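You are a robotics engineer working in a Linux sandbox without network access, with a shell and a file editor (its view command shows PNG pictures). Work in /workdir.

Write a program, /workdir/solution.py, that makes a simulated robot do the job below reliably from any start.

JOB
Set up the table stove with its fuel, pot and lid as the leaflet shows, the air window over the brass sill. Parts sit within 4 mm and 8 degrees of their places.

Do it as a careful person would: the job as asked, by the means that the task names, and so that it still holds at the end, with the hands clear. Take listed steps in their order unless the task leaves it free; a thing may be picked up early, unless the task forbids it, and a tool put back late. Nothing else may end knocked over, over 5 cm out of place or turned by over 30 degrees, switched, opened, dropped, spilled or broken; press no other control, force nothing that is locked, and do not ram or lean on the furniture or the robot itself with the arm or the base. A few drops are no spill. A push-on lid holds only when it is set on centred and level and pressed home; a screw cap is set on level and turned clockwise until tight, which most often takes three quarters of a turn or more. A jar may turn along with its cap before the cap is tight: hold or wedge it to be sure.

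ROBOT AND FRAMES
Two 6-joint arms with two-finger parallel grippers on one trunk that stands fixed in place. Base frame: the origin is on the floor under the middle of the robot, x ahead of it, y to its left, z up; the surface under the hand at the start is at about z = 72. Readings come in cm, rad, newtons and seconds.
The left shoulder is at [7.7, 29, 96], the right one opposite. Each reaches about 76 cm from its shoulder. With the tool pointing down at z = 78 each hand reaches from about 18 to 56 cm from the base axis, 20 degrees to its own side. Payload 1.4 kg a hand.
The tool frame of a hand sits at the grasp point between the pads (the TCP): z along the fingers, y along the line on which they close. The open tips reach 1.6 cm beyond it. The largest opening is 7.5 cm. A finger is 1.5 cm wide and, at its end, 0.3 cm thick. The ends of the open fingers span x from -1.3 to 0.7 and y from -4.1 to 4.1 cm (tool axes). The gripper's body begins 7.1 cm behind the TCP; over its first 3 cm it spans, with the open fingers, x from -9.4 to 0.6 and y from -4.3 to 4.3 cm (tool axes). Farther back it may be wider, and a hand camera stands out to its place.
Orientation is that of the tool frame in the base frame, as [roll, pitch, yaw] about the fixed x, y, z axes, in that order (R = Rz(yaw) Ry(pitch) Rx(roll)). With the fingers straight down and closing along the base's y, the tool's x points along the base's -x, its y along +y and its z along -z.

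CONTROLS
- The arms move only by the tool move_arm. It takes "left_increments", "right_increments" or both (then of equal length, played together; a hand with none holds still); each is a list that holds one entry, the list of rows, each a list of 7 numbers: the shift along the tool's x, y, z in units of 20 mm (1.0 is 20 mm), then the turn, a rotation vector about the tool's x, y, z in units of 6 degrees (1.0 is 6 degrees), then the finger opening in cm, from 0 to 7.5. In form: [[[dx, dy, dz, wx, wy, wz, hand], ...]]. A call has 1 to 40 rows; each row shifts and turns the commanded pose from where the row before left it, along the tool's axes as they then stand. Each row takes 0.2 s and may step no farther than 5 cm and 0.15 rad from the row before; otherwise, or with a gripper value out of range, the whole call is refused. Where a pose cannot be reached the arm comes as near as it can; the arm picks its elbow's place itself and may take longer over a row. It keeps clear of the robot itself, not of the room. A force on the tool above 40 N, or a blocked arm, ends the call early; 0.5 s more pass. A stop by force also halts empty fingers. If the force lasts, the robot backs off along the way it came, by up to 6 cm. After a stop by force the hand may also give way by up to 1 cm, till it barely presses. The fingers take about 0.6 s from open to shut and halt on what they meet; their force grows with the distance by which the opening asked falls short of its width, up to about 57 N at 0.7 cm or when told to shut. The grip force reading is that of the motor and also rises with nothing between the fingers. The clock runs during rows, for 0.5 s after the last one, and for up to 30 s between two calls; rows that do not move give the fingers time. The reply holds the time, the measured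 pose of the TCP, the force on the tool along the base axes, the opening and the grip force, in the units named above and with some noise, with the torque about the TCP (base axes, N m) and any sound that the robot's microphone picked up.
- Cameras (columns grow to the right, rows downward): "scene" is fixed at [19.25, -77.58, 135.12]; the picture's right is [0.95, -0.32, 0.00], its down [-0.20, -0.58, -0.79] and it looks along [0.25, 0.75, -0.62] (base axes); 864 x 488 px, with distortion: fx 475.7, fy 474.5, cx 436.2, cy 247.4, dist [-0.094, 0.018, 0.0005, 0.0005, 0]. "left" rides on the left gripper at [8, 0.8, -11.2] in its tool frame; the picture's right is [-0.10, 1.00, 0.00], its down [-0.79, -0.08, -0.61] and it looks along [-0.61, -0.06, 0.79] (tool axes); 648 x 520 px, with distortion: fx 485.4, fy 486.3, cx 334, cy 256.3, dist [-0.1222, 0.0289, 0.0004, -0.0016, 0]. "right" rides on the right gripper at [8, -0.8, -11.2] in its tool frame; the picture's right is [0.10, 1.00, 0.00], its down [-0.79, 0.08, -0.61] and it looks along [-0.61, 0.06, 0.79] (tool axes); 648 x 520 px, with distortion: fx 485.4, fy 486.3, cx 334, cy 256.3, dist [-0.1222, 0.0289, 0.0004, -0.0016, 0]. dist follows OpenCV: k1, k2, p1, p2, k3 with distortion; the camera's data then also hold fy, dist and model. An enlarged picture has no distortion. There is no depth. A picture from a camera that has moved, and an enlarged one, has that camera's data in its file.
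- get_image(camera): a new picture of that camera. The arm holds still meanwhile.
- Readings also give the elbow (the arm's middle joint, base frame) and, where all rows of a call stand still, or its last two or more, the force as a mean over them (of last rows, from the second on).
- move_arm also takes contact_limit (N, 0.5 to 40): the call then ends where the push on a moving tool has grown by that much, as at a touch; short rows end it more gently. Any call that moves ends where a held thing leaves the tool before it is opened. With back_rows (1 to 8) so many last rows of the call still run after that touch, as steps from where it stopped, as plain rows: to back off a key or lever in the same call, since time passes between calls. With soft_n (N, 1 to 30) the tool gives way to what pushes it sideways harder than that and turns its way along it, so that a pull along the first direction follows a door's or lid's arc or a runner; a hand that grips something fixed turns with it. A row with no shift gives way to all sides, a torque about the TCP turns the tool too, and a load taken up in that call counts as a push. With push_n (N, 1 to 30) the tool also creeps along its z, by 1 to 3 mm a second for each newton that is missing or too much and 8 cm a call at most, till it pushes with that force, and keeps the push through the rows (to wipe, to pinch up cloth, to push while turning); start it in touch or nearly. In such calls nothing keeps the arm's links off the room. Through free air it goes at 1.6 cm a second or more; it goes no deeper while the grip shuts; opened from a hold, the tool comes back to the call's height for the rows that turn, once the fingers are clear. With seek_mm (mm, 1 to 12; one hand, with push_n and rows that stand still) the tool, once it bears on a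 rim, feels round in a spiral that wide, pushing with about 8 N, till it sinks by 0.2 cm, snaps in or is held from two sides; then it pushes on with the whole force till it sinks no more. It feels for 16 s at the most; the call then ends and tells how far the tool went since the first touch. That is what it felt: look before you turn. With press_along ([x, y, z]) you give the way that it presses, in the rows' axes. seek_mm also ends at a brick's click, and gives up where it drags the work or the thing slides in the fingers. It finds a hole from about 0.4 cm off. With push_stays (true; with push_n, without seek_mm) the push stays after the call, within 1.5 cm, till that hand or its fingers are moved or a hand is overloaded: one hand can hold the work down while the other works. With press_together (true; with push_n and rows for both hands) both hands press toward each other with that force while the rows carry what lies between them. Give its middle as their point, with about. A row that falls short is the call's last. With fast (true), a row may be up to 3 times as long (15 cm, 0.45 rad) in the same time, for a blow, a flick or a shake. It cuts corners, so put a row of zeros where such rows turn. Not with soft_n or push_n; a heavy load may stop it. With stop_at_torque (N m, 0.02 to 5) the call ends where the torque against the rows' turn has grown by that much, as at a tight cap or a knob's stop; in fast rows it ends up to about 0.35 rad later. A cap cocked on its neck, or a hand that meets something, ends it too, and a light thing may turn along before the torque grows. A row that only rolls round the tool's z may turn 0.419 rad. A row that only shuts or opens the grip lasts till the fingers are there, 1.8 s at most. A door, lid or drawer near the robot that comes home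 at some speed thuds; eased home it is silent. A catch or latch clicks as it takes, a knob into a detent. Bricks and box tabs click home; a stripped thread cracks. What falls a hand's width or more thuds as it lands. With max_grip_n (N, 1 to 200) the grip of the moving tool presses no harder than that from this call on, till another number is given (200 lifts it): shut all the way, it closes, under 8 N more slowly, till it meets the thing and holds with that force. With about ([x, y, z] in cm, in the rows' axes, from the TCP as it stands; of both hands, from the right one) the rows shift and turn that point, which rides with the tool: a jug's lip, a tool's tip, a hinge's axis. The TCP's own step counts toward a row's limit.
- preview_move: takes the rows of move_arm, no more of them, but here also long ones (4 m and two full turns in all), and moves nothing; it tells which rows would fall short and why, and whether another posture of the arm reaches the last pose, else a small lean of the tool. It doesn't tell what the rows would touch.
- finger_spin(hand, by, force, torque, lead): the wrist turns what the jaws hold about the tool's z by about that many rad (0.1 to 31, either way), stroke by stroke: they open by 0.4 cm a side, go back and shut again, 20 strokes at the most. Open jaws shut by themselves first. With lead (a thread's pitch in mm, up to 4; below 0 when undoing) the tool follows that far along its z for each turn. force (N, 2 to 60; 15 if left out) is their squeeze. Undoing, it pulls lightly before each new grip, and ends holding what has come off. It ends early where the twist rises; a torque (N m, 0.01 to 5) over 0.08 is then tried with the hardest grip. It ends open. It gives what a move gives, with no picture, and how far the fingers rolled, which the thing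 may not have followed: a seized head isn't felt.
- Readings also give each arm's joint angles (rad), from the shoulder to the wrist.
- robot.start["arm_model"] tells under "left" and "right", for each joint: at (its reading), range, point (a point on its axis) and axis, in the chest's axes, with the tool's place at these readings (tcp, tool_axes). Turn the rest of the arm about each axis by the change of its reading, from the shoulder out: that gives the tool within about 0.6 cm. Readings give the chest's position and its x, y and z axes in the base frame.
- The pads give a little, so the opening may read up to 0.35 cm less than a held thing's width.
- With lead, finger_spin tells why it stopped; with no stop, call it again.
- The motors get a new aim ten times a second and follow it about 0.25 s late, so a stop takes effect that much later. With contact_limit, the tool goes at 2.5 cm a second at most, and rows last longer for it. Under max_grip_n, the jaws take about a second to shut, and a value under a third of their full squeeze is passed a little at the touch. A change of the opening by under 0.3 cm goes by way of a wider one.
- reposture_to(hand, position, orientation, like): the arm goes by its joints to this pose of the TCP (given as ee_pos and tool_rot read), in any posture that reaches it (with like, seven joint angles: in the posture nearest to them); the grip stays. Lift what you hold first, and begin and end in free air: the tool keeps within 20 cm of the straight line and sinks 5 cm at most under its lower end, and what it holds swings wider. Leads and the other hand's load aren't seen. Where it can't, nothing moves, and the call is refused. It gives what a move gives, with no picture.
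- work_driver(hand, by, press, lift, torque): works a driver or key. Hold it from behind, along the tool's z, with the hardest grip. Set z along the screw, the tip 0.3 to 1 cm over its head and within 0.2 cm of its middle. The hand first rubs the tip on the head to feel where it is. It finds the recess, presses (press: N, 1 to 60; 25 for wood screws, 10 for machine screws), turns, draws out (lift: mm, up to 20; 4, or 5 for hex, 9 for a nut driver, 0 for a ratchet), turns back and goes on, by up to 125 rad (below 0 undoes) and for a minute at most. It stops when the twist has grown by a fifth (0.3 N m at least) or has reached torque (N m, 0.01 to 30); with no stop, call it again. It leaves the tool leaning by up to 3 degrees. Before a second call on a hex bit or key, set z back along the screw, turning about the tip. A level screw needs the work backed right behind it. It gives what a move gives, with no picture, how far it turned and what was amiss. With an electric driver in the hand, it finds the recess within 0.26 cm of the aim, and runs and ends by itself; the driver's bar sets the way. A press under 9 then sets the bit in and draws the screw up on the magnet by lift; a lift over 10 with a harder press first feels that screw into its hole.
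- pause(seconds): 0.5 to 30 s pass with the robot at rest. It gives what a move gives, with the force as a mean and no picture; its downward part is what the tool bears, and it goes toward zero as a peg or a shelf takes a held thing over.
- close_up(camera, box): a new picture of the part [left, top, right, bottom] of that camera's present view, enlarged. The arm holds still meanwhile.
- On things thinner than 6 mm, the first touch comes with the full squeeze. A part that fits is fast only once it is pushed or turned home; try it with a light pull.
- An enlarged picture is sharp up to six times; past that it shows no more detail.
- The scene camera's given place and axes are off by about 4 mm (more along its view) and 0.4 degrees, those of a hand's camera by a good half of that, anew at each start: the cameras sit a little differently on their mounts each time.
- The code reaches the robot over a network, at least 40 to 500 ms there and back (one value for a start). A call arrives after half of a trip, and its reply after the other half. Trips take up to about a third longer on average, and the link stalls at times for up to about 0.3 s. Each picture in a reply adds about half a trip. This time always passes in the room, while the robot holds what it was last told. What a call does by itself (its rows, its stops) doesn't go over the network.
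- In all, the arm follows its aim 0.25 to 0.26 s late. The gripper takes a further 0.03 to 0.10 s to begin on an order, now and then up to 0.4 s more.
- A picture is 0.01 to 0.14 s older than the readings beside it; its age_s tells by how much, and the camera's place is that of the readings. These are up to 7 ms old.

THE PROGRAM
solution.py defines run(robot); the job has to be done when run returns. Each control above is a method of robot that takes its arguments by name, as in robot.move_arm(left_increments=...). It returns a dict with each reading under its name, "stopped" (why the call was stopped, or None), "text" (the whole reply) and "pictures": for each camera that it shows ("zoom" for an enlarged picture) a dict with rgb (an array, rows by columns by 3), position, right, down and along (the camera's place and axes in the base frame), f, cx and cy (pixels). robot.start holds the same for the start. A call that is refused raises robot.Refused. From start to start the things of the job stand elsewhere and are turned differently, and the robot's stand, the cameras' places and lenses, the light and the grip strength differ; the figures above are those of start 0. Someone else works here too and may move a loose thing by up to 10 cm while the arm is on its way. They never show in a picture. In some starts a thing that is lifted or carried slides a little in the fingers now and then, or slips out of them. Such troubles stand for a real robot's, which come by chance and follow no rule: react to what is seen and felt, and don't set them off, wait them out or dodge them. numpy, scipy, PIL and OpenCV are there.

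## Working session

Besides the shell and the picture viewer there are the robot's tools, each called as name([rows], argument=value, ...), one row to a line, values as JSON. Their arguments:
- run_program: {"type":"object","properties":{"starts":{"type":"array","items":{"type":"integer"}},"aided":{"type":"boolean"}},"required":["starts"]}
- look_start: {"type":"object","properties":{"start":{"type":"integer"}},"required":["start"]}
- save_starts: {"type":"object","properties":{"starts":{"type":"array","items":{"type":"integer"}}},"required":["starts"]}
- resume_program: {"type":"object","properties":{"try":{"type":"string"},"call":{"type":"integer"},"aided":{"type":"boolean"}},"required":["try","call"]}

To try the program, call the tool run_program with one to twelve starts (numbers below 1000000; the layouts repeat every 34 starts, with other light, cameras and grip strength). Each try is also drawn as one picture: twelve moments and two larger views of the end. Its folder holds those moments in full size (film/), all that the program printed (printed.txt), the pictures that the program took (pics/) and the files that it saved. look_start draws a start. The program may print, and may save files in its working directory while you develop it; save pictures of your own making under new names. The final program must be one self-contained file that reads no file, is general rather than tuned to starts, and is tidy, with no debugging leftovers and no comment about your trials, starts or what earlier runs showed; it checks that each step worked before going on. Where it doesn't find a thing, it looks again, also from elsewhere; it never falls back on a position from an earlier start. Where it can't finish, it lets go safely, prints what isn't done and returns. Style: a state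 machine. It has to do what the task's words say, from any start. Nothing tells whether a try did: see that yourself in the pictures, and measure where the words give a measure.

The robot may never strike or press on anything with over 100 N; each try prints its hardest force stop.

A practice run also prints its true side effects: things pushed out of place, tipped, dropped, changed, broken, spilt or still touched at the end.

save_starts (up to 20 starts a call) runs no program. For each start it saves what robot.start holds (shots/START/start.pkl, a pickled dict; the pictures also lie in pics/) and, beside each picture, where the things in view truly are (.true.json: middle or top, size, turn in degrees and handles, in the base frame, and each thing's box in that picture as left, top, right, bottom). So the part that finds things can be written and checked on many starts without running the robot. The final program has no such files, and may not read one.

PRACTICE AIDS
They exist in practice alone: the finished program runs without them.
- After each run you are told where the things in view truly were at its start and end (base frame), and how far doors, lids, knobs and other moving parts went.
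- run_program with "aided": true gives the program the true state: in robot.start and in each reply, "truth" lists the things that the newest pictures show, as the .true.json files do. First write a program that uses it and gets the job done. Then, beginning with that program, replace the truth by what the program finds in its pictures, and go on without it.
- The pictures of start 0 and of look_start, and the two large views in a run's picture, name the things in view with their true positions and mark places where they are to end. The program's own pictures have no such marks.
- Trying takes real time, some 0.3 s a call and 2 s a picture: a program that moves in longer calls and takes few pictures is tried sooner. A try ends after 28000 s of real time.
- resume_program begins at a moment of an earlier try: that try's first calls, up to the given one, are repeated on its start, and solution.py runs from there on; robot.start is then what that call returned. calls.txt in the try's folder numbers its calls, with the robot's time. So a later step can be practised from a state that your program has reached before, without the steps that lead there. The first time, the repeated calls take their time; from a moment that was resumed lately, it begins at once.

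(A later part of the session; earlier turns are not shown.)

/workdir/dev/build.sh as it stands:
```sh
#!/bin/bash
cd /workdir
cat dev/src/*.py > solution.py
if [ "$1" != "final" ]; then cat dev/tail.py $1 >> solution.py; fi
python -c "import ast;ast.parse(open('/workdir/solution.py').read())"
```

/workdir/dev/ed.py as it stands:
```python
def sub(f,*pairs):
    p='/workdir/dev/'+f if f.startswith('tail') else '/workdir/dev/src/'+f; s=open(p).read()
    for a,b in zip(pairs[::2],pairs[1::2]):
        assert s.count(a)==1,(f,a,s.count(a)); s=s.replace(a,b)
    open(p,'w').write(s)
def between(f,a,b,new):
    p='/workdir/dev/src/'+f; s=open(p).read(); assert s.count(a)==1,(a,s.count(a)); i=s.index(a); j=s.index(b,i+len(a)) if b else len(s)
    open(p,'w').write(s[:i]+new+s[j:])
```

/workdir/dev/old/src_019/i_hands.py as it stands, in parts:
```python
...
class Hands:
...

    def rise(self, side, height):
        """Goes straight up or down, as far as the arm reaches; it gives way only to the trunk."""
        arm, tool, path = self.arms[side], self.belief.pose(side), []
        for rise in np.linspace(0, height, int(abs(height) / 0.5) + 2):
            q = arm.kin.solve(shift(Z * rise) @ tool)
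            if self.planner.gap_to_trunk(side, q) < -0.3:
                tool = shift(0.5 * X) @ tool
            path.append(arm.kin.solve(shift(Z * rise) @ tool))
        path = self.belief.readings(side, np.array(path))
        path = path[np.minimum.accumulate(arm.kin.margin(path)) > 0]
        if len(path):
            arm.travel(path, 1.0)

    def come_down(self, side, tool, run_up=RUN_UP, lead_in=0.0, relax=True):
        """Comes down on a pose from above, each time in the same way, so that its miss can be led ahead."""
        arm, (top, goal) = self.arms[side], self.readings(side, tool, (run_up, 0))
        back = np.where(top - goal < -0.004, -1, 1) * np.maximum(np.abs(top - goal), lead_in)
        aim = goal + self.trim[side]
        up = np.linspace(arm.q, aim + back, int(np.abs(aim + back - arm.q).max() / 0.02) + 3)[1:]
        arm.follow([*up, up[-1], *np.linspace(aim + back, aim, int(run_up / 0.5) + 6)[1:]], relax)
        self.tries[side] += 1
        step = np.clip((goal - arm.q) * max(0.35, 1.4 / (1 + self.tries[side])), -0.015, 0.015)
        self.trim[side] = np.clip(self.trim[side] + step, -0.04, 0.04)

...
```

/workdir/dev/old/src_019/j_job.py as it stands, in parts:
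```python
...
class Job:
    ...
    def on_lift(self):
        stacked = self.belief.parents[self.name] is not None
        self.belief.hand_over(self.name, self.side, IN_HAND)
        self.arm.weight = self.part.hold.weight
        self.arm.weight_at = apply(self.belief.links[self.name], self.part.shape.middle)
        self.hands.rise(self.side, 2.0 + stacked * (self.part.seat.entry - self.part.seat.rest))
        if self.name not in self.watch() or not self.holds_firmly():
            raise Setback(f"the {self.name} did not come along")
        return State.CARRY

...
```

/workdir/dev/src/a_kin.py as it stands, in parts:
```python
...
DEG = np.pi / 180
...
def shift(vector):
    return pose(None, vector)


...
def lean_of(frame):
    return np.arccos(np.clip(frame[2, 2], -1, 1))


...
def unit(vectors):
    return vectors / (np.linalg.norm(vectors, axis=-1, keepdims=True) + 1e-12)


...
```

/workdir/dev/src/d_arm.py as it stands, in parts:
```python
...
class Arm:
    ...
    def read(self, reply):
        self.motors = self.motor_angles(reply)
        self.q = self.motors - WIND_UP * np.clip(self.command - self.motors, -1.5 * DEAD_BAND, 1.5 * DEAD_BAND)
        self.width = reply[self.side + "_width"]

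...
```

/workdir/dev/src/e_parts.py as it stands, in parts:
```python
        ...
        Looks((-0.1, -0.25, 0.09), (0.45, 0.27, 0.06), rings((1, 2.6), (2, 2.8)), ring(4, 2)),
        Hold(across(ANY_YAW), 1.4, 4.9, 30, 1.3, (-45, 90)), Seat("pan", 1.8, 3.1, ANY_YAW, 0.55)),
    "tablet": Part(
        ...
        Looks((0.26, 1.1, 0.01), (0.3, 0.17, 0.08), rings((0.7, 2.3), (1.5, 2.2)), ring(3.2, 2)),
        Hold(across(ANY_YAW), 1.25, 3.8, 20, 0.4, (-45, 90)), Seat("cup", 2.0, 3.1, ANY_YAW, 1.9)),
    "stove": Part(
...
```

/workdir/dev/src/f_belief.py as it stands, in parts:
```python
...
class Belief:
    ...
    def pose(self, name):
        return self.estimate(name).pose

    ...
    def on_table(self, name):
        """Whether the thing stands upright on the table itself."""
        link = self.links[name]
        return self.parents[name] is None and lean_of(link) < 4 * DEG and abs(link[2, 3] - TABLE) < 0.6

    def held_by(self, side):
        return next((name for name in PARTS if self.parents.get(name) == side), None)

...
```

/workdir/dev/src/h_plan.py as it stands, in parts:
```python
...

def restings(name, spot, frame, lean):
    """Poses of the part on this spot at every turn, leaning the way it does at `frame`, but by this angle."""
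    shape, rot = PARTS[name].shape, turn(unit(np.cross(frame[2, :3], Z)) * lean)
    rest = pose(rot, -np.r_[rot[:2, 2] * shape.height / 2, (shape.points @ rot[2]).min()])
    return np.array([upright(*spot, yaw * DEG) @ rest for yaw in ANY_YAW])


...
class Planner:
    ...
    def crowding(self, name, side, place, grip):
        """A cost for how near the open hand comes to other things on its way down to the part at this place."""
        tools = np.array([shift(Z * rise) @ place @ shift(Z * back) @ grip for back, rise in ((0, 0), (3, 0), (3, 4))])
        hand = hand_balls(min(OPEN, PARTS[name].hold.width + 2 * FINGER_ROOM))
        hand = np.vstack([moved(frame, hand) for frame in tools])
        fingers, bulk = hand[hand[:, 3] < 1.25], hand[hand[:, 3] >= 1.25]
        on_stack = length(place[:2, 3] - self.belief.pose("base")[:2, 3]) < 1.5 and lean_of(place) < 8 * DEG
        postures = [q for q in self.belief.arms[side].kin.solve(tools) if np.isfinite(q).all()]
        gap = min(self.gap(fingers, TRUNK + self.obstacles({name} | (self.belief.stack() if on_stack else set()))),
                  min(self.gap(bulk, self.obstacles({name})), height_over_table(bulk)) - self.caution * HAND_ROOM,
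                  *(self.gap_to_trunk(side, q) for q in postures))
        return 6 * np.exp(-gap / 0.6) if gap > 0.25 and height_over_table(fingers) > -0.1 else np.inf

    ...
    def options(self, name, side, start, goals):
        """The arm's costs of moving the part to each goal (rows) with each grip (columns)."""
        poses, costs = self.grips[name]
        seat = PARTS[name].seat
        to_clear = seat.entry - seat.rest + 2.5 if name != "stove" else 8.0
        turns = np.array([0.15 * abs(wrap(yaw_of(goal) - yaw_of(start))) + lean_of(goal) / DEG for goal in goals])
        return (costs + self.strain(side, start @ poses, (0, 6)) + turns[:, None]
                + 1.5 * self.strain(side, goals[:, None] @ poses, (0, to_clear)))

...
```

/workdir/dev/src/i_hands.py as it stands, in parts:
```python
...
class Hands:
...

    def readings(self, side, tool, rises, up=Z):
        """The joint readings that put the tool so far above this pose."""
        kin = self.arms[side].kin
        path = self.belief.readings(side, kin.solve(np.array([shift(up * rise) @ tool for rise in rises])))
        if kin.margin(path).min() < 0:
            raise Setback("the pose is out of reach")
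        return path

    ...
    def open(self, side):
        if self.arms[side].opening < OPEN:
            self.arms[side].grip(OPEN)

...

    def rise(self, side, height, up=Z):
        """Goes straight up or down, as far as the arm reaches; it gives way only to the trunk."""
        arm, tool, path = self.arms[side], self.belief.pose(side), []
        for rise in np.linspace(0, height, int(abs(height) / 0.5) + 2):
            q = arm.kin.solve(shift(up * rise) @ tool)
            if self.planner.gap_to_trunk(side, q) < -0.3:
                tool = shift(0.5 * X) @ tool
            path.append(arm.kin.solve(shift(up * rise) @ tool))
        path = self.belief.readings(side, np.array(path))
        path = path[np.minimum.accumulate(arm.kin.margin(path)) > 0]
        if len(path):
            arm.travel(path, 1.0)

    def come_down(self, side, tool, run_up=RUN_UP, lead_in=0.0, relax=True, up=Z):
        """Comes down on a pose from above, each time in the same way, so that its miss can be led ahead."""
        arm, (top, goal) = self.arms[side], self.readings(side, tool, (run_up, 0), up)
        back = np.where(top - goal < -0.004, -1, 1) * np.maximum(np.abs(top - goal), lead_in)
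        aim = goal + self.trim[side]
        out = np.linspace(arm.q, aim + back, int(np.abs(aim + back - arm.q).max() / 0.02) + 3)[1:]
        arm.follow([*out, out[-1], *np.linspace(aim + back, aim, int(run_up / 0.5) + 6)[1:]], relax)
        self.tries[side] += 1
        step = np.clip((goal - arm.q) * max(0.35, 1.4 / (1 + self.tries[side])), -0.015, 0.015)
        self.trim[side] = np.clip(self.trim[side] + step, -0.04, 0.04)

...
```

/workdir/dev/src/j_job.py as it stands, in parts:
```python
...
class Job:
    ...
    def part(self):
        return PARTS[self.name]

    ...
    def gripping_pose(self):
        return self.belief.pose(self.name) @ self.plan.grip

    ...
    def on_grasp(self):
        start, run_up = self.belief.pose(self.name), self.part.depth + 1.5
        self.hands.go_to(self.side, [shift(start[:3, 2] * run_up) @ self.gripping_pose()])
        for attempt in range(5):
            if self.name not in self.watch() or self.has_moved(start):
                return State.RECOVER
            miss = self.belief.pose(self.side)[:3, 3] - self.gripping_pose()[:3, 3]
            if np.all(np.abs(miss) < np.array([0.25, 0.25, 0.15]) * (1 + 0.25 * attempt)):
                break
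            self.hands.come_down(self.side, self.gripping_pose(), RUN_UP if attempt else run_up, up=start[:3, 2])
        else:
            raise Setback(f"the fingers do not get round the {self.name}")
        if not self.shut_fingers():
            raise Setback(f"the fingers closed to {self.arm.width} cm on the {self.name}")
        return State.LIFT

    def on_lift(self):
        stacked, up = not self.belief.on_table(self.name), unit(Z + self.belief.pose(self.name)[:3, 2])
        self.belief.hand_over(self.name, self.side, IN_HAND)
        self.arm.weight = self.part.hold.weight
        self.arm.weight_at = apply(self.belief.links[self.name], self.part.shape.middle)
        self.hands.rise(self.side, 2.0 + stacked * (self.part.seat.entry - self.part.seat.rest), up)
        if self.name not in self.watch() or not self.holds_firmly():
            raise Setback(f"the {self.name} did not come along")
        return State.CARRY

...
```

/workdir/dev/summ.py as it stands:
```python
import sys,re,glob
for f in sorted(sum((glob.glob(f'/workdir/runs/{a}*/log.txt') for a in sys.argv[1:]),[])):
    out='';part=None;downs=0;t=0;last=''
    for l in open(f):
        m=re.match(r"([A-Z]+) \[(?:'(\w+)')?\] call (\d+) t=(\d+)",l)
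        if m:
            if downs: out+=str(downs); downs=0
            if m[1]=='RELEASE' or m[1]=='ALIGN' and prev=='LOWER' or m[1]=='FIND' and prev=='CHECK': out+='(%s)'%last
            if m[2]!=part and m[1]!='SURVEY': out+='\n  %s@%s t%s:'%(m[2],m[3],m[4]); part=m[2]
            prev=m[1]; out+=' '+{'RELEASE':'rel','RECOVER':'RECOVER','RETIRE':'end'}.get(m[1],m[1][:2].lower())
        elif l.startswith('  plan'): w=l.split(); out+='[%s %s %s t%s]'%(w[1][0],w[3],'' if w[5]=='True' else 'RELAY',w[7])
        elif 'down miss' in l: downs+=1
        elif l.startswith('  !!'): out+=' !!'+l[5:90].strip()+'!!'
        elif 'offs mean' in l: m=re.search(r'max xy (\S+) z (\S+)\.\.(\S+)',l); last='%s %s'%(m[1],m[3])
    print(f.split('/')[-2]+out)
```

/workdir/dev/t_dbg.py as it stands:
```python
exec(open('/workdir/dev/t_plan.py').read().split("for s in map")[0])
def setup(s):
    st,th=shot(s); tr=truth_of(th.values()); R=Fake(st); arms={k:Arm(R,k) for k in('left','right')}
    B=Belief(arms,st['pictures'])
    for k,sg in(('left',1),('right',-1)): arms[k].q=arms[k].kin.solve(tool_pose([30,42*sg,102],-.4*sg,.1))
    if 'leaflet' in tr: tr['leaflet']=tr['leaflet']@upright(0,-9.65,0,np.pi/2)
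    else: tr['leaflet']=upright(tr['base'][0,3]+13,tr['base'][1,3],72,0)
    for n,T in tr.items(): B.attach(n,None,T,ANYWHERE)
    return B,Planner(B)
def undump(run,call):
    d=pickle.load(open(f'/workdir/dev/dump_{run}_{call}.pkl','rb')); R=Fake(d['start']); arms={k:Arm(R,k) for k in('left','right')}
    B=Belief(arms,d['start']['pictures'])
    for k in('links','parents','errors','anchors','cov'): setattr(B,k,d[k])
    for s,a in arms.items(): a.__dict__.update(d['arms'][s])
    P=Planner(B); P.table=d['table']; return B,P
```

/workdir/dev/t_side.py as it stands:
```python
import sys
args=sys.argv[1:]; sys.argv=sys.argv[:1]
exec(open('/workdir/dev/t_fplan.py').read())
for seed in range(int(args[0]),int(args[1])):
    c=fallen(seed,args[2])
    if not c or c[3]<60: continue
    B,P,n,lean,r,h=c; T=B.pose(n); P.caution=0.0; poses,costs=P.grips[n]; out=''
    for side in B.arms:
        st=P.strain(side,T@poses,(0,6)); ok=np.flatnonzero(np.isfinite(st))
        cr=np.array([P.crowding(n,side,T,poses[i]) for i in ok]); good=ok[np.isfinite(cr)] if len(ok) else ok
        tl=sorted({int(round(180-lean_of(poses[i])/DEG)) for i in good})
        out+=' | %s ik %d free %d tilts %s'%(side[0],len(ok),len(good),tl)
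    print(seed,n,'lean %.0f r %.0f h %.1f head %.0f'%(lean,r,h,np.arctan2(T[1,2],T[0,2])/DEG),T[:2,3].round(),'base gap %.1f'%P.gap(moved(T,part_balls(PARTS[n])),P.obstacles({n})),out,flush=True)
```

```bash
cd /workdir; export OMP_NUM_THREADS=1 OPENBLAS_NUM_THREADS=1; cp -r dev/src dev/old/src_020pre; python - <<'E'
exec(open('/workdir/dev/ed.py').read())
sub('h_plan.py','''def restings(name''','''def way_out(tool):
    """The steepest direction in which the open fingers can leave what is between them."""
    return unit(Z - tool[:3, 1] * tool[2, 1])


def restings(name''',
'''        tools = np.array([shift(Z * rise) @ place @ shift(Z * back) @ grip for back, rise in ((0, 0), (3, 0), (3, 4))])
''','''        tool = place @ grip
        tools = np.array([shift(way_out(tool) * back + Z * rise) @ tool for back, rise in ((0, 0), (3, 0), (3, 4))])
''',
'+ lean_of(goal) / DEG for goal','+ min(lean_of(goal) / DEG, 6) for goal')
sub('e_parts.py','1.4, 4.9, 30, 1.3, (-45, 90)','1.4, 4.9, 30, 1.3, (-100, 100)','1.25, 3.8, 20, 0.4, (-45, 90)','1.25, 3.8, 20, 0.4, (-100, 100)')
E
timeout 500 python dev/t_side.py 0 40 tablet | cut -c1-190
```

```text
0 tablet lean 90 r 6 h 1.7 head -75 [52.  4.] base gap -0.0  | l ik 22 free 1 tilts [100] | r ik 122 free 9 tilts [50, 55, 60, 65, 70, 75, 85, 90, 95]
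2 tablet lean 90 r 9 h 1.7 head -70 [38. -4.] base gap 0.0  | l ik 21 free 14 tilts [85, 90, 95, 100] | r ik 155 free 80 tilts [40, 45, 50, 55, 60, 65, 70, 75, 80, 85, 90, 95, 100]
3 tablet lean 90 r 13 h 1.3 head -161 [31. -9.] base gap 0.0  | l ik 134 free 38 tilts [65, 70, 75, 80, 85, 90, 95, 100] | r ik 112 free 15 tilts [75, 80, 85, 90, 95, 100]
6 tablet lean 90 r 10 h 1.9 head 43 [35.  7.] base gap 0.0  | l ik 107 free 48 tilts [65, 70, 75, 80, 85, 90, 95, 100] | r ik 13 free 5 tilts [95, 100]
11 tablet lean 90 r 17 h 0.0 head -43 [43.  9.] base gap 5.1  | l ik 28 free 14 tilts [80, 85, 90, 95, 100] | r ik 85 free 34 tilts [45, 50, 55, 60, 65, 70, 75, 80, 85, 90, 95, 100]
14 tablet lean 90 r 16 h 0.1 head 164 [36.  2.] base gap 2.5  | l ik 90 free 36 tilts [55, 60, 65, 70, 75, 80, 85, 90, 95, 100] | r ik 132 free 74 tilts [40, 45, 50, 55, 60, 65, 70, 75, 80, 
15 tablet lean 90 r 15 h 0.0 head -98 [34. 14.] base gap 0.5  | l ik 84 free 21 tilts [55, 60, 65, 70, 75, 80, 85, 90, 95, 100] | r ik 72 free 8 tilts [40, 45, 50, 55, 60, 70, 75, 80]
16 tablet lean 90 r 10 h 1.1 head -56 [53.  7.] base gap 0.0  | l ik 12 free 0 tilts [] | r ik 82 free 0 tilts []
17 tablet lean 90 r 17 h 0.0 head 73 [35.  8.] base gap 2.4  | l ik 140 free 37 tilts [70, 75, 80, 85, 90, 95, 100] | r ik 15 free 6 tilts [90, 95, 100]
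20 tablet lean 90 r 14 h 0.0 head -42 [41.  5.] base gap 0.6  | l ik 25 free 15 tilts [85, 90, 95, 100] | r ik 82 free 30 tilts [60, 65, 70, 75, 80, 85, 90, 95, 100]
21 tablet lean 90 r 17 h 0.1 head -49 [61. 12.] base gap 1.6  | l ik 2 free 0 tilts [] | r ik 16 free 0 tilts []
22 tablet lean 90 r 14 h 0.1 head -58 [52.  3.] base gap 1.7  | l ik 9 free 1 tilts [100] | r ik 84 free 18 tilts [60, 65, 70, 75, 80, 85, 90, 95, 100]
23 tablet lean 90 r 14 h 0.1 head -11 [50.  5.] base gap 0.7  | l ik 8 free 3 tilts [95, 100] | r ik 14 free 0 tilts []
24 tablet lean 90 r 12 h 1.7 head 117 [46.  3.] base gap 0.1  | l ik 102 free 29 tilts [35, 40, 45, 50, 55, 60, 65, 70, 75, 80, 85, 90, 95, 100] | r ik 82 free 38 tilts [55, 60, 65, 70, 75, 
25 tablet lean 90 r 10 h 1.7 head -12 [40. 11.] base gap -0.0  | l ik 38 free 0 tilts [] | r ik 46 free 0 tilts []
26 tablet lean 90 r 14 h 0.1 head -66 [54. 12.] base gap 0.4  | l ik 20 free 0 tilts [] | r ik 61 free 0 tilts []
27 tablet lean 90 r 10 h 1.5 head -46 [46. -4.] base gap -0.0  | l ik 0 free 0 tilts [] | r ik 97 free 70 tilts [55, 60, 65, 70, 75, 80, 85, 90, 95, 100]
29 tablet lean 90 r 9 h 1.7 head 97 [48. -2.] base gap 0.0  | l ik 87 free 12 tilts [65, 70, 75, 80, 85, 90, 95, 100] | r ik 52 free 13 tilts [80, 85, 90, 95, 100]
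30 tablet lean 90 r 13 h 0.1 head -57 [42. -5.] base gap 1.3  | l ik 7 free 3 tilts [95, 100] | r ik 114 free 36 tilts [45, 50, 55, 60, 65, 70, 75, 80, 85, 90, 95, 100]
31 tablet lean 90 r 12 h 0.1 head 153 [44.  1.] base gap 0.4  | l ik 94 free 13 tilts [40, 45, 50, 55, 60, 65, 70, 75, 80, 85, 90, 95] | r ik 122 free 10 tilts [40, 45, 50, 55, 60, 65]
32 tablet lean 90 r 10 h 1.7 head 46 [33. -2.] base gap -0.0  | l ik 133 free 73 tilts [35, 40, 45, 50, 55, 60, 65, 70, 75, 80, 85, 90, 95, 100] | r ik 36 free 19 tilts [80, 85, 90, 95, 100]
35 tablet lean 90 r 17 h 0.1 head -112 [52. 18.] base gap 1.1  | l ik 117 free 0 tilts [] | r ik 24 free 0 tilts []
36 tablet lean 90 r 11 h 1.7 head -127 [58.  7.] base gap 0.1  | l ik 114 free 48 tilts [45, 50, 55, 60, 65, 70, 75, 80, 85, 90, 95, 100] | r ik 52 free 20 tilts [45, 50, 55, 60, 65]
37 tablet lean 90 r 14 h 0.1 head -43 [37. 10.] base gap 1.0  | l ik 40 free 23 tilts [75, 80, 85, 90, 95, 100] | r ik 93 free 28 tilts [65, 70, 75, 80, 85, 90, 95, 100]
38 tablet lean 90 r 14 h 0.1 head 170 [32.  6.] base gap 3.0  | l ik 96 free 22 tilts [75, 80, 85, 90, 95, 100] | r ik 129 free 53 tilts [65, 70, 75, 80, 85, 90, 95, 100]
39 tablet lean 90 r 10 h 1.3 head -41 [50. -2.] base gap -0.0  | l ik 0 free 0 tilts [] | r ik 73 free 0 tilts []
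```

```bash
cd /workdir; export OMP_NUM_THREADS=1 OPENBLAS_NUM_THREADS=1; python - <<'E'
exec(open('/workdir/dev/ed.py').read())
sub('i_hands.py','''    def readings(self, side, tool, rises, up=Z):
        """The joint readings that put the tool so far above this pose."""
        kin = self.arms[side].kin
''','''    def up(self, side, tool):
        return Z if self.belief.held_by(side) else way_out(tool)

    def readings(self, side, tool, rises):
        """The joint readings that put the tool so far above this pose."""
        kin, up = self.arms[side].kin, self.up(side, tool)
''','''    def rise(self, side, height, up=Z):
        """Goes straight up or down, as far as the arm reaches; it gives way only to the trunk."""
        arm, tool, path = self.arms[side], self.belief.pose(side), []
''','''    def rise(self, side, height):
        """Goes straight up or down, as far as the arm reaches; it gives way only to the trunk."""
        arm, tool, path = self.arms[side], self.belief.pose(side), []
        up = self.up(side, tool)
''',', relax=True, up=Z):',', relax=True):','(run_up, 0), up)','(run_up, 0))')
sub('j_job.py','shift(start[:3, 2] * run_up) @ self.gripping_pose()','shift(way_out(self.gripping_pose()) * run_up) @ self.gripping_pose()',
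', up=start[:3, 2])',')',
'stacked, up = not self.belief.on_table(self.name), unit(Z + self.belief.pose(self.name)[:3, 2])','stacked = not self.belief.on_table(self.name)',
'self.part.seat.rest), up)','self.part.seat.rest))')
E
dev/build.sh; (timeout 560 python dev/t_fplan.py 0 40 tablet > /tmp/a.txt &) ; timeout 560 python dev/t_fplan.py 0 40 cup > /tmp/b.txt; cat /tmp/a.txt /tmp/b.txt | cut -c1-150
```

```text
0 tablet lean 90 r 6 h 1.7 head -75 7s r t35 c8.7 final caution 1.0
1 tablet lean 11 r 10 h 1.2 head 119 0s r t31 c1.4 final caution 1.0
2 tablet lean 90 r 9 h 1.7 head -70 10s r t-25 c4.0 final caution 1.0
3 tablet lean 90 r 13 h 1.3 head -161 36s l t0 c22.0 relay L90 caution 1.0
4 tablet lean 12 r 9 h 1.6 head 79 0s r t34 c1.7 final caution 1.0
5 tablet lean 19 r 4 h 5.2 head 109 0s l t25 c0.5 final caution 1.0
6 tablet lean 90 r 10 h 1.9 head 43 9s l t20 c16.9 relay L22 caution 1.0
7 tablet lean 25 r 3 h 5.3 head 123 0s r t31 c0.7 final caution 1.0
8 tablet lean 15 r 9 h 1.7 head 1 0s l t40 c2.6 final caution 1.0
9 tablet lean 28 r 1 h 6.6 head 93 0s r t18 c0.9 final caution 1.0
10 tablet lean 27 r 5 h 1.8 head 105 0s r t14 c1.9 final caution 1.0
11 tablet lean 90 r 17 h 0.0 head -43 7s r t-25 c4.4 final caution 1.0
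12 tablet lean 12 r 3 h 6.2 head 149 0s r t24 c0.2 final caution 1.0
13 tablet lean 26 r 3 h 4.0 head -167 0s r t40 c0.7 final caution 1.0
14 tablet lean 90 r 16 h 0.1 head 164 11s r t-30 c3.7 final caution 1.0
15 tablet lean 90 r 15 h 0.0 head -98 9s l t-25 c5.0 final caution 1.0
16 tablet lean 90 r 10 h 1.1 head -56 56s NONE
17 tablet lean 90 r 17 h 0.0 head 73 19s r t10 c20.0 relay L90 caution 1.0
18 tablet lean 14 r 2 h 5.9 head 131 0s l t31 c0.5 final caution 1.0
19 tablet lean 14 r 2 h 5.1 head 102 0s r t23 c0.9 final caution 1.0
20 tablet lean 90 r 14 h 0.0 head -42 5s r t30 c13.4 final caution 1.0
21 tablet lean 90 r 17 h 0.1 head -49 36s NONE
22 tablet lean 90 r 14 h 0.1 head -58 8s r t30 c10.6 final caution 1.0
23 tablet lean 90 r 14 h 0.1 head -11 14s l t5 c22.6 relay L90 caution 1.0
24 tablet lean 90 r 12 h 1.7 head 117 5s l t50 c8.2 relay L0 caution 1.0
0 cup lean 64 r 16 h 0.1 head -84 0s l t-12 c2.1 final caution 1.0
1 cup lean 90 r 10 h 1.5 head -179 5s l t55 c7.7 relay L0 caution 1.0
2 cup lean 64 r 14 h 0.8 head -57 0s r t-23 c1.4 final caution 1.0
3 cup lean 90 r 18 h 0.1 head 176 7s l t45 c4.5 final caution 1.0
4 cup lean 64 r 11 h 0.6 head -95 6s r t-44 c5.0 final caution 1.0
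5 cup lean 19 r 4 h 2.4 head 112 0s l t34 c1.1 final caution 1.0
6 cup lean 90 r 18 h 0.1 head 45 5s l t-30 c6.6 final caution 1.0
7 cup lean 25 r 3 h 2.3 head 69 0s r t32 c2.2 final caution 1.0
8 cup lean 64 r 9 h 1.6 head 83 7s l t-4 c3.8 final caution 1.0
9 cup lean 64 r 15 h 0.1 head -169 0s l t-24 c2.2 final caution 1.0
10 cup lean 17 r 11 h 1.4 head 143 0s r t31 c0.7 final caution 1.0
11 cup lean 90 r 8 h 1.9 head -80 7s r t-40 c4.1 final caution 1.0
12 cup lean 12 r 3 h 2.9 head 142 0s r t17 c0.4 final caution 1.0
13 cup lean 26 r 4 h 2.5 head -155 0s r t38 c0.7 final caution 1.0
14 cup lean 64 r 14 h 1.0 head -140 0s l t-32 c1.3 final caution 1.0
15 cup lean 64 r 15 h 0.1 head -37 19s l t21 c24.2 relay L64 caution 1.0
16 cup lean 90 r 14 h 0.1 head 36 39s NONE
17 cup lean 90 r 7 h 1.7 head 176 4s l t55 c4.1 final caution 1.0
18 cup lean 14 r 2 h 4.3 head 142 0s l t34 c0.2 final caution 1.0
19 cup lean 14 r 2 h 4.1 head 119 0s r t24 c0.3 final caution 1.0
20 cup lean 90 r 11 h 0.1 head 99 16s l t-5 c22.0 relay L90 caution 1.0
21 cup lean 64 r 14 h 1.0 head -58 0s r t-27 c1.6 final caution 1.0
22 cup lean 90 r 12 h 0.1 head 146 7s l t45 c6.4 final caution 1.0
23 cup lean 64 r 14 h 0.1 head -49 8s r t-13 c3.4 final caution 1.0
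24 cup lean 90 r 13 h 0.1 head 93 4s l t50 c6.0 relay L0 caution 1.0
25 cup lean 64 r 6 h 1.8 head 43 5s l t-4 c6.3 final caution 1.0
26 cup lean 64 r 16 h 0.1 head 167 16s l t11 c7.1 final caution 1.0
27 cup lean 18 r 7 h 1.8 head 83 0s r t34 c2.0 final caution 1.0
28 cup lean 25 r 1 h 2.3 head 91 0s l t54 c2.2 final caution 1.0
29 cup lean 64 r 8 h 1.8 head 6 3s r t-4 c5.7 final caution 1.0
30 cup lean 64 r 16 h 0.1 head 124 0s r t-34 c2.2 final caution 1.0
31 cup lean 90 r 15 h 0.1 head 81 17s r t10 c19.8 relay L90 caution 1.0
32 cup lean 64 r 15 h 0.1 head 27 6s l t-2 c3.4 final caution 1.0
33 cup lean 90 r 14 h 1.3 head 2 13s r t0 c19.4 relay L90 caution 1.0
34 cup lean 19 r 11 h 0.8 head 113 0s r t21 c0.7 final caution 1.0
35 cup lean 26 r 10 h 1.7 head 30 0s l t22 c1.9 final caution 1.0
36 cup lean 64 r 15 h 0.1 head 56 14s l t-26 c22.2 relay L64 caution 1.0
37 cup lean 64 r 14 h 1.0 head 93 0s l t-0 c2.1 final caution 1.0
38 cup lean 64 r 18 h 0.1 head 139 21s r t6 c12.8 relay L22 caution 1.0
39 cup lean 90 r 13 h 0.1 head 21 11s l t10 c23.3 relay L90 caution 1.0
```

```bash
cd /workdir; export OMP_NUM_THREADS=1 OPENBLAS_NUM_THREADS=1; pkill -f t_fplan; (timeout 500 python dev/t_stress.py 0 20 > /tmp/a.txt &) ; timeout 500 python dev/t_stress.py 20 40 > /tmp/b.txt; sleep 20; cat /tmp/a.txt /tmp/b.txt | cut -c1-210
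```

```text
0 2s [54. -3.] pa r t30 c0.5|cu l t35 c1.0|ta l t35 c0.8|st l t20 c2.4>l t35 c1.1|tr l t35 c1.0|po r t30 c0.4|li l t50 c3.7
1 1s [54. -5.] pa r t30 c0.6|cu l t35 c1.1|ta l t35 c0.8|st l t40 c0.9|tr r t30 c0.7|po r t25 c0.4|li r t-30 c4.1
2 3s [ 46. -10.] pa r t15 c0.3|cu r t-15 c2.5|ta r t35 c0.7|st l t20 c2.0>r t20 c0.5|tr r t-15 c2.0|po r t20 c0.2|li r t15 c3.8
3 15s [42. -6.] pa l t-15 c2.4|cu l t20 c0.5|ta l t-30 c4.2|st l t25 c0.5|tr r t-10 c2.4|po r t20 c0.1|li r t5 c4.1
4 0s [52. -6.] pa r t25 c0.3|cu r t35 c0.7|ta l t35 c0.8|st r t40 c1.2|tr r t25 c0.6|po r t25 c0.3|li r t40 c2.5
5 0s [48.  2.] pa r t30 c0.5|cu l t20 c0.5|ta l t20 c0.5|st l t20 c0.3|tr l t20 c0.4|po r t25 c0.3|li r t35 c1.6
6 4s [44.  2.] pa r t25 c0.5|cu r t45 c1.4|ta l t20 c0.3|st l t20 c0.3|tr r t20 c0.6|po r t20 c0.2|li r t-25 c5.7>l t35 c1.1
7 1s [56. -6.] pa r t30 c0.5|cu l t40 c1.0|ta r t35 c0.7|st l t45 c1.7|tr r t30 c1.1|po r t30 c0.4|li r t40 c5.9>l t70 c3.3
8 2s [55. -3.] pa l t35 c1.0|cu l t30 c1.3|ta l t35 c0.7|st l t20 c2.6>r t35 c0.8|tr r t30 c0.8|po r t25 c0.4|li r t40 c5.0>l t60 c2.6
9 2s [50. -9.] pa r t20 c0.2|cu r t15 c1.3|ta r t35 c0.6|st l t20 c2.1>r t25 c0.6|tr r t20 c0.7|po r t25 c0.3|li r t25 c1.1
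10 1s [ 55. -10.] pa r t25 c0.3|cu r t30 c0.5|ta r t45 c1.4|st r t40 c1.1|tr r t25 c0.6|po r t25 c0.3|li r t50 c4.5
11 2s [ 44. -10.] pa r t20 c0.2|cu r t30 c0.5|ta l t30 c0.8|st l t30 c0.6|tr l t30 c1.3|po r t20 c0.2|li r t-15 c3.5
12 1s [42. -6.] pa l t-10 c2.1|cu l t20 c0.8|ta l t20 c1.1|st l t20 c0.5|tr r t-15 c2.6|po r t20 c0.2|li r t20 c1.0
13 3s [ 52. -26.] pa r t20 c0.2|cu r t20 c0.2|ta r t30 c0.5|st l t20 c2.0>r t20 c0.6|tr r t20 c0.5|po r t20 c0.2|li r t-0 c4.1
14 0s [46. -9.] pa r t25 c0.3|cu l t30 c0.7|ta l t30 c0.9|st l t30 c0.7|tr r t10 c1.0|po r t20 c0.2|li r t25 c1.8
15 2s [44.  1.] pa l t15 c1.5|cu l t20 c0.3|ta l t20 c0.3|st l t20 c0.3|tr l t-10 c2.7|po r t20 c0.2|li r t-25 c5.3>l t35 c1.3
16 2s [54. -4.] pa r t25 c0.4|cu l t35 c0.9|ta l t35 c0.9|st l t20 c2.7>l t35 c1.1|tr r t30 c0.6|po r t30 c0.4|li r t50 c4.2
17 1s [49.  0.] pa r t25 c0.4|cu l t25 c0.9|ta l t25 c0.4|st l t25 c1.0|tr l t20 c1.0|po r t25 c0.3|li l t45 c1.4
18 2s [44.  2.] pa l t15 c0.4|cu l t-20 c2.2|ta l t20 c0.4|st l t15 c2.0>l t20 c0.5|tr r t20 c0.4|po r t20 c0.2|li r t30 c2.8
19 1s [ 53. -12.] pa r t20 c0.2|cu r t30 c0.4|ta r t45 c1.4|st l t50 c1.9|tr r t20 c0.4|po r t25 c0.3|li r t40 c3.7
20 1s [53. -7.] pa* r t25 c0.3|cu r t35 c0.9|ta l t35 c0.9|st l t45 c1.9|tr r t25 c0.9|po r t25 c0.3|li r t35 c4.2>l t55 c2.0
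21 2s [57. -7.] pa r t30 c0.6|cu r t45 c1.4|ta l t45 c1.3|st l t20 c2.5>r t30 c0.6|tr r t30 c0.8|po* r t30 c0.5|li r t35 c5.8>r t65 c3.7
22 1s [ 46. -11.] pa r t15 c0.3|cu* r t20 c0.4|ta r t30 c0.6|st l t35 c1.1|tr r t-15 c2.6|po r t20 c0.2|li r t25 c1.6
23 28s [40. -6.] pa r t-20 c2.3|cu l t20 c0.5|ta* l t50 c6.9|st l t25 c0.5|tr r t-5 c4.1|po r t20 c0.1|li r t10 c3.9
24 1s [49. -4.] pa r t25 c0.3|cu l t25 c0.8|ta l t30 c0.4|st l t25 c0.7|tr* l t35 c2.3|po r t25 c0.3|li r t40 c2.1
25 1s [47.  5.] pa r t30 c0.6|cu* l t20 c0.5|ta l t20 c0.6|st l t25 c0.9|tr l t20 c0.3|po r t25 c0.3|li r t40 c3.4
26 1s [46.  2.] pa r t25 c0.4|cu* l t20 c1.1|ta l t20 c0.2|st l t20 c0.5|tr l t20 c0.3|po r t25 c0.3|li r t35 c3.0
27 1s [59. -2.] pa r t35 c0.8|cu l t40 c1.2|ta* r t40 c0.8|st l t50 c1.9|tr l t40 c1.3|po r t35 c0.8|li r t40 c7.4>l t70 c4.1
28 2s [56. -6.] pa r t40 c1.0|cu r t40 c1.0|ta l t40 c1.2|st l t25 c2.7>r t35 c1.0|tr r t30 c0.7|po r t30 c0.4|li* r t35 c6.3>l t70 c3.3
29 0s [53. -6.] pa r t25 c0.4|cu r t25 c0.4|ta r t40 c1.0|st l t40 c1.4|tr* r t25 c0.7|po r t25 c0.3|li r t35 c1.0
30 1s [ 57. -11.] pa r t25 c0.4|cu r t30 c0.6|ta r t45 c1.4|st* r t35 c1.0|tr r t30 c0.8|po r t25 c0.4|li r t35 c5.9>l t75 c3.9
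31 0s [ 45. -12.] pa r t20 c0.1|cu r t25 c0.4|ta* l t30 c0.7|st l t30 c0.8|tr r t20 c0.9|po r t20 c0.2|li r t-10 c2.4
32 2s [43. -3.] pa l t10 c1.7|cu l t15 c0.7|ta* l t20 c1.6|st l t20 c0.8|tr l t15 c1.0|po r t20 c0.2|li r t15 c6.5
33 2s [ 49. -28.] pa* r t15 c0.4|cu r t20 c0.2|ta r t30 c0.4|st l t20 c2.0>r t20 c0.6|tr r t15 c0.7|po r t20 c0.2|li r t5 c2.9
34 2s [ 48. -12.] pa r t20 c0.2|cu l t35 c1.1|ta r t40 c1.0|st l t20 c2.2>r t30 c0.7|tr r t20 c0.4|po r t20 c0.3|li* r t30 c3.3
35 6s [43. -3.] pa* l t20 c0.6|cu l t20 c0.5|ta l t20 c0.3|st l t20 c0.6|tr l t-15 c4.3|po r t20 c0.2|li r t-15 c4.9>l t35 c1.1
36 1s [55. -1.] pa r t30 c0.6|cu* l t35 c0.8|ta l t35 c0.7|st l t50 c2.2|tr r t35 c0.8|po r t30 c0.5|li r t40 c5.1>l t60 c2.8
37 1s [48. -3.] pa r t20 c0.2|cu r t35 c0.7|ta l t25 c0.5|st l t25 c0.6|tr* r t20 c0.6|po r t20 c0.2|li r t-25 c3.2
38 3s [43.  2.] pa l t15 c0.3|cu l t-25 c2.4|ta* l t15 c1.8|st l t15 c1.8>l t20 c0.4|tr l t35 c1.4|po r t20 c0.2|li l t35 c2.7
39 1s [ 51. -14.] pa r t20 c0.1|cu* r t20 c0.2|ta r t40 c0.9|st r t35 c0.7|tr r t20 c0.4|po r t25 c0.2|li r t35 c3.2
```

```bash
cd /workdir; dev/build.sh dev/tail_drop.py; echo "DROP_SEED,DROP_P,DROP_PARTS=0,0.5,ORDER; MOST_PICKS,MOST_TROUBLES=16,8" >> solution.py
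```

```text
(no output)
```

run_program(starts=[0,3,5,6], aided=true)

```text
start 0: the program ran to its end; ended at 1067 s after 331 calls; force stops 0; side effects: none; picture: runs/020_start0/film.png
truly, at the start (base frame, cm): slate stove base middle [54.2, -3.2, 74.3], turned -78.0 degrees; round ash pan middle [33.0, 7.0, 72.9], turned -9.0 degrees; brass fire cup middle [43.1, 22.3, 73.5], turned -6.0 degrees; blue fuel tablet middle [44.1, 28.9, 73.2], turned -167.0 degrees; clay stove middle [57.2, 17.1, 76.1], turned -167.0 degrees; iron cross trivet middle [34.4, -11.0, 72.8], turned -52.0 degrees; black stew pot middle [55.4, -22.6, 74.9], turned -88.0 degrees; wooden pot lid middle [37.0, -33.4, 73.9], turned 121.0 degrees
truly, at the end (base frame, cm): slate stove base middle [54.2, -3.2, 74.3], turned -78.0 degrees; round ash pan middle [54.2, -3.3, 74.5], turned -12.0 degrees; brass fire cup middle [54.3, -3.2, 76.9], turned 34.0 degrees; blue fuel tablet middle [46.3, 10.9, 73.2], turned -157.0 degrees; clay stove middle [57.2, 17.1, 76.1], turned -167.0 degrees; iron cross trivet middle [34.4, -11.0, 72.8], turned -52.0 degrees; black stew pot middle [55.4, -22.6, 74.9], turned -88.0 degrees; wooden pot lid middle [37.0, -33.4, 73.9], turned 121.0 degrees
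Trouble in CARRY: injected drop
Trouble in ALIGN: the tablet has slid in the fingers
Trouble in ALIGN: the tablet has slid in the fingers
Trouble in ALIGN: the tablet has slid in the fingers
Trouble in PLAN: no grip takes the tablet to its place
Trouble in PLAN: no grip takes the tablet to its place
Trouble in PLAN: no grip takes the tablet to its place
Trouble in PLAN: no grip takes the tablet to its place
Not done: tablet, stove, trivet, pot, lid

start 3: the program ran to its end; ended at 709 s after 241 calls; force stops 0; side effects: none; picture: runs/020_start3/film.png
truly, at the start (base frame, cm): slate stove base middle [42.0, -6.0, 74.3], turned -90.0 degrees; round ash pan middle [23.2, 8.1, 72.9], turned 49.0 degrees; brass fire cup middle [51.0, 10.2, 73.5], turned 119.0 degrees; blue fuel tablet middle [22.7, 23.0, 73.2], turned 161.0 degrees; clay stove middle [39.4, 20.8, 76.1], turned -97.0 degrees; iron cross trivet middle [24.7, -10.7, 72.8], turned 177.0 degrees; black stew pot middle [47.0, -25.0, 74.9], turned 76.0 degrees; wooden pot lid middle [26.1, -31.9, 73.9], turned -17.0 degrees; leaflet middle [70.7, -7.5, 85.3], turned -98.0 degrees
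truly, at the end (base frame, cm): slate stove base middle [42.0, -6.0, 74.3], turned -90.0 degrees; round ash pan middle [42.0, -6.0, 74.5], turned -145.0 degrees; brass fire cup middle [42.0, -6.0, 76.9], turned 109.0 degrees; blue fuel tablet middle [42.1, -6.0, 78.6], turned 163.0 degrees; clay stove middle [40.3, 10.0, 78.0], turned -57.0 degrees; iron cross trivet middle [24.7, -10.7, 72.8], turned 177.0 degrees; black stew pot middle [47.0, -25.0, 74.9], turned 76.0 degrees; wooden pot lid middle [26.1, -31.9, 73.9], turned -17.0 degrees
Trouble in CARRY: injected drop
Trouble in CARRY: injected drop
Trouble in CARRY: injected drop
Not done: stove, trivet, pot, lid

start 5: the program ran to its end; ended at 1036 s after 419 calls; force stops 0; side effects: none; picture: runs/020_start5/film.png
truly, at the start (base frame, cm): slate stove base middle [47.8, 2.5, 74.3], turned -96.0 degrees; round ash pan middle [27.9, 20.0, 72.9], turned 175.0 degrees; brass fire cup middle [31.6, 30.8, 73.5], turned 45.0 degrees; blue fuel tablet middle [27.3, 42.9, 73.2], turned -117.0 degrees; clay stove middle [43.2, 20.5, 76.1], turned -85.0 degrees; iron cross trivet middle [29.9, -0.5, 72.8], turned -54.0 degrees; black stew pot middle [52.3, -19.0, 74.9], turned -94.0 degrees; wooden pot lid middle [31.3, -21.7, 73.9], turned -111.0 degrees; leaflet middle [73.0, 6.9, 85.3], turned -93.0 degrees
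truly, at the end (base frame, cm): slate stove base middle [47.8, 2.5, 74.3], turned -96.0 degrees; round ash pan middle [47.8, 2.4, 74.5], turned 155.0 degrees; brass fire cup middle [47.8, 2.5, 76.9], turned 56.0 degrees; blue fuel tablet middle [47.8, 2.5, 78.6], turned -122.0 degrees; clay stove middle [47.8, 2.5, 77.7], turned -96.0 degrees; iron cross trivet middle [47.8, 2.6, 81.8], turned -6.0 degrees; black stew pot middle [47.9, 2.5, 84.8], turned -46.0 degrees; wooden pot lid middle [47.9, 2.5, 88.8], turned -96.0 degrees
Trouble in CARRY: injected drop
Trouble in CARRY: the base is not where it was
Trouble in CARRY: the base is not where it was
Trouble in CARRY: the base is not where it was
Trouble in CARRY: injected drop
Trouble in RECOVER: the left arm is held up
The stove is set up.

start 6: the program ran to its end; ended at 1029 s after 376 calls; force stops 0; side effects: none; picture: runs/020_start6/film.png
truly, at the start (base frame, cm): slate stove base middle [43.7, 1.7, 74.3], turned -92.0 degrees; round ash pan middle [25.1, 19.7, 72.9], turned 178.0 degrees; brass fire cup middle [25.6, 30.8, 73.5], turned 173.0 degrees; blue fuel tablet middle [32.9, 38.8, 73.2], turned 73.0 degrees; clay stove middle [45.2, 22.5, 76.1], turned -104.0 degrees; iron cross trivet middle [25.0, 0.0, 72.8], turned -48.0 degrees; black stew pot middle [42.2, -22.2, 74.9], turned -75.0 degrees; wooden pot lid middle [24.6, -20.0, 73.9], turned 0.0 degrees; leaflet middle [66.4, -6.1, 85.3], turned -95.0 degrees
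truly, at the end (base frame, cm): slate stove base middle [43.7, 1.7, 74.3], turned -92.0 degrees; round ash pan middle [43.7, 1.7, 74.5], turned 172.0 degrees; brass fire cup middle [43.7, 1.8, 76.9], turned 153.0 degrees; blue fuel tablet middle [43.9, 1.8, 78.6], turned 72.0 degrees; clay stove middle [43.6, 1.7, 77.7], turned -92.0 degrees; iron cross trivet middle [43.6, 1.7, 81.8], turned -2.0 degrees; black stew pot middle [43.6, 1.7, 84.8], turned -76.0 degrees; wooden pot lid middle [43.7, 1.6, 88.8], turned -93.0 degrees
Trouble in CARRY: injected drop
Trouble in CARRY: injected drop
Trouble in CARRY: injected drop
The stove is set up.
```

```bash
cd /workdir; python dev/summ.py 020; grep -h -A1 "!! DROP" runs/020_*/log.txt
```

```text
020_start0 wa su fi
  pan@11 t30: pl[r 0.44  t30] re gr2 li ca al3 lo(0.04 -0.04) rel ch(0.04 -0.04) fi
  cup@46 t115: pl[l 0.98  t35] re gr2 li ca al2 lo(0.05 0.03) rel ch(0.05 0.03) fi
  tablet@80 t198: pl[l 0.78  t35] re gr1 li ca !!DROP tablet at 7.3 from axis, height 8.2!! !!LANDED [('tablet', [49.8, 10.2, 73.2], 180)]!! !!Interrupted injected drop!! RECOVER fi pl[r 0.87  t35] re gr1 li ca al4 lo(0.17 0.22) al2 lo(0.77 0.18) al2 lo(0.67 0.18) al !!Setback the tablet has slid in the fingers!!1 RECOVER ca al3 lo(0.41 0.35) al4 lo(0.65 0.16) al3 lo(0.79 0.21) al !!Setback the tablet has slid in the fingers!!1 RECOVER ca al6 lo(0.37 0.22) al3 lo(0.64 0.17) al4 lo(0.69 0.23) al5 lo(0.72 0.22) al !!Setback the tablet has slid in the fingers!!1 RECOVER ca al3 lo(0.31 0.29) rel ch(0.31 0.29) fi pl[r 0.64  t35] re gr2 RECOVER fi pl !!Setback no grip takes the tablet to its place!! RECOVER fi pl !!Setback no grip takes the tablet to its place!! RECOVER fi pl !!Setback no grip takes the tablet to its place!! RECOVER fi pl !!Setback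 no grip takes the tablet to its place!! RECOVER fi end
020_start3 wa su fi
  pan@11 t29: pl[r 2.37  t20] re gr1 li ca al2 lo(0.07 -0.08) rel ch(0.07 -0.08) fi
  cup@46 t99: pl[l 0.48  t20] re gr1 li ca !!DROP cup at 2.9 from axis, height 7.2!! !!LANDED [('cup', [43.3, -3.3, 75.8], 10)]!! !!Interrupted injected drop!! RECOVER fi pl[r 0.91  t20] re gr1 li ca al5 lo(0.08 0.03) rel ch(0.08 0.03) fi
  tablet@106 t270: pl[l 2.98  t15] re gr1 li ca !!DROP tablet at 0.1 from axis, height 8.7!! !!LANDED [('tablet', [41.9, -5.9, 78.6], 0)]!! !!Interrupted injected drop!! RECOVER fi pl[r 0.14  t20] re gr1 li ca al4 lo(0.51 0.08) al2 lo(0.09 0.03) rel ch(0.09 0.03) fi
  stove@174 t441: pl[l 0.40  t20] re gr1 li ca !!DROP stove at 5.7 from axis, height 10.2!! !!LANDED [('stove', [40.3, 10.0, 78.0], 90)]!! !!Interrupted injected drop!! RECOVER fi end
020_start5 wa su fi
  pan@13 t33: pl[r 0.46  t30] re gr RECOVER fi pl[r 0.36  t25] re gr1 li ca al5 lo(0.04 -0.02) rel ch(0.04 -0.02) fi
  cup@65 t184: pl[l 0.50  t20] re gr2 li ca al3 lo(0.06 0.04) rel ch(0.06 0.04) fi
  tablet@100 t255: pl[l 0.45  t20] re gr1 li ca al4 lo(0.15 0.16) al2 lo(0.03 0.14) rel ch(0.03 0.14) fi
  stove@145 t344: pl[l 0.23  t20] re gr1 li ca al2 lo(0.05 0.51) al5 lo(0.06 -0.01) rel ch(0.06 -0.01) fi
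  trivet@188 t426: pl[l 0.34  t20] re gr1 li ca al2 lo(0.07 0.04) rel ch(0.07 0.04) fi
  pot@220 t487: pl[r 0.30  t25] re gr1 li ca !!DROP pot at 6.6 from axis, height 12.7!! !!LANDED [('pot', [51.1, -8.5, 77.6], 53)]!! !!Interrupted injected drop!! RECOVER fi pl[r 0.71  t25] re gr1 li ca !!Setback the base is not where it was!! RECOVER ca !!Setback the base is not where it was!! RECOVER ca !!Setback the base is not where it was!! RECOVER ca al3 lo(0.17 0.69) rel ch(0.17 0.69) fi pl[r 0.28  t25] re gr1 li ca al4 lo(0.05 -0.02) rel ch(0.05 -0.02) fi
  lid@352 t784: pl[l 1.58  t35] re gr1 li ca !!DROP lid at 1.2 from axis, height 17.9!! !!LANDED [('lid', [46.6, 1.1, 89.4], 10)]!! !!Interrupted injected drop!! RECOVER !!Interrupted the left arm is held up!! RECOVER fi pl[r 1.52  t45] re gr1 li ca al4 lo(0.02 0.04) rel ch(0.02 0.04) fi re end
020_start6 wa su fi
  pan@11 t28: pl[r 0.72  t25] re gr1 li ca !!DROP pan at 12.9 from axis, height 5.7!! !!LANDED [('pan', [33.8, 11.2, 74.1], 17)]!! !!Interrupted injected drop!! RECOVER fi pl[l 0.67  t15] re gr2 li ca al4 lo(0.09 -0.07) rel ch(0.09 -0.07) fi
  cup@70 t205: pl[l 1.02  t20] re gr1 li ca !!DROP cup at 1.4 from axis, height 7.2!! !!LANDED [('cup', [42.6, 5.3, 75.9], 67)]!! !!Interrupted injected drop!! RECOVER fi pl[r 4.80  t60] re gr1 li ca al6 lo(0.02 0.11) rel ch(0.02 0.11) fi
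  tablet@135 t407: pl[l 0.30  t20] re gr1 li ca al4 lo(0.14 0.02) rel ch(0.14 0.02) fi
  stove@171 t480: pl[l 0.28  t20] re gr1 li ca al6 lo(0.07 -0.02) rel ch(0.07 -0.02) fi
  trivet@206 t551: pl[l 0.91  t20] re gr1 li ca al6 lo(0.08 0.05) rel ch(0.08 0.05) fi
  pot@242 t626: pl[r 0.27  t20] re gr1 li ca al3 lo(0.09 -0.05) rel ch(0.09 -0.05) fi
  lid@275 t690: pl[r 5.40 RELAY t20] re gr3 li ca al2 lo(0.14 0.10) rel ch(0.14 0.10) fi pl[l 1.23  t35] re gr1 li ca !!DROP lid at 0.3 from axis, height 18.2!! !!LANDED [('lid', [43.4, 1.7, 88.8], 0)]!! !!Interrupted injected drop!! RECOVER fi pl[l 1.29  t35] re gr1 li ca al4 lo(0.10 0.06) rel ch(0.10 0.06) fi re end
  !! DROP tablet at 7.3 from axis, height 8.2
  !! LANDED [('tablet', [49.8, 10.2, 73.2], 180)]
--
  !! DROP cup at 2.9 from axis, height 7.2
  !! LANDED [('cup', [43.3, -3.3, 75.8], 10)]
--
  !! DROP tablet at 0.1 from axis, height 8.7
  !! LANDED [('tablet', [41.9, -5.9, 78.6], 0)]
--
  !! DROP stove at 5.7 from axis, height 10.2
  !! LANDED [('stove', [40.3, 10.0, 78.0], 90)]
--
  !! DROP pot at 6.6 from axis, height 12.7
  !! LANDED [('pot', [51.1, -8.5, 77.6], 53)]
--
  !! DROP lid at 1.2 from axis, height 17.9
  !! LANDED [('lid', [46.6, 1.1, 89.4], 10)]
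--
  !! DROP pan at 12.9 from axis, height 5.7
  !! LANDED [('pan', [33.8, 11.2, 74.1], 17)]
--
  !! DROP cup at 1.4 from axis, height 7.2
  !! LANDED [('cup', [42.6, 5.3, 75.9], 67)]
--
  !! DROP lid at 0.3 from axis, height 18.2
  !! LANDED [('lid', [43.4, 1.7, 88.8], 0)]
```

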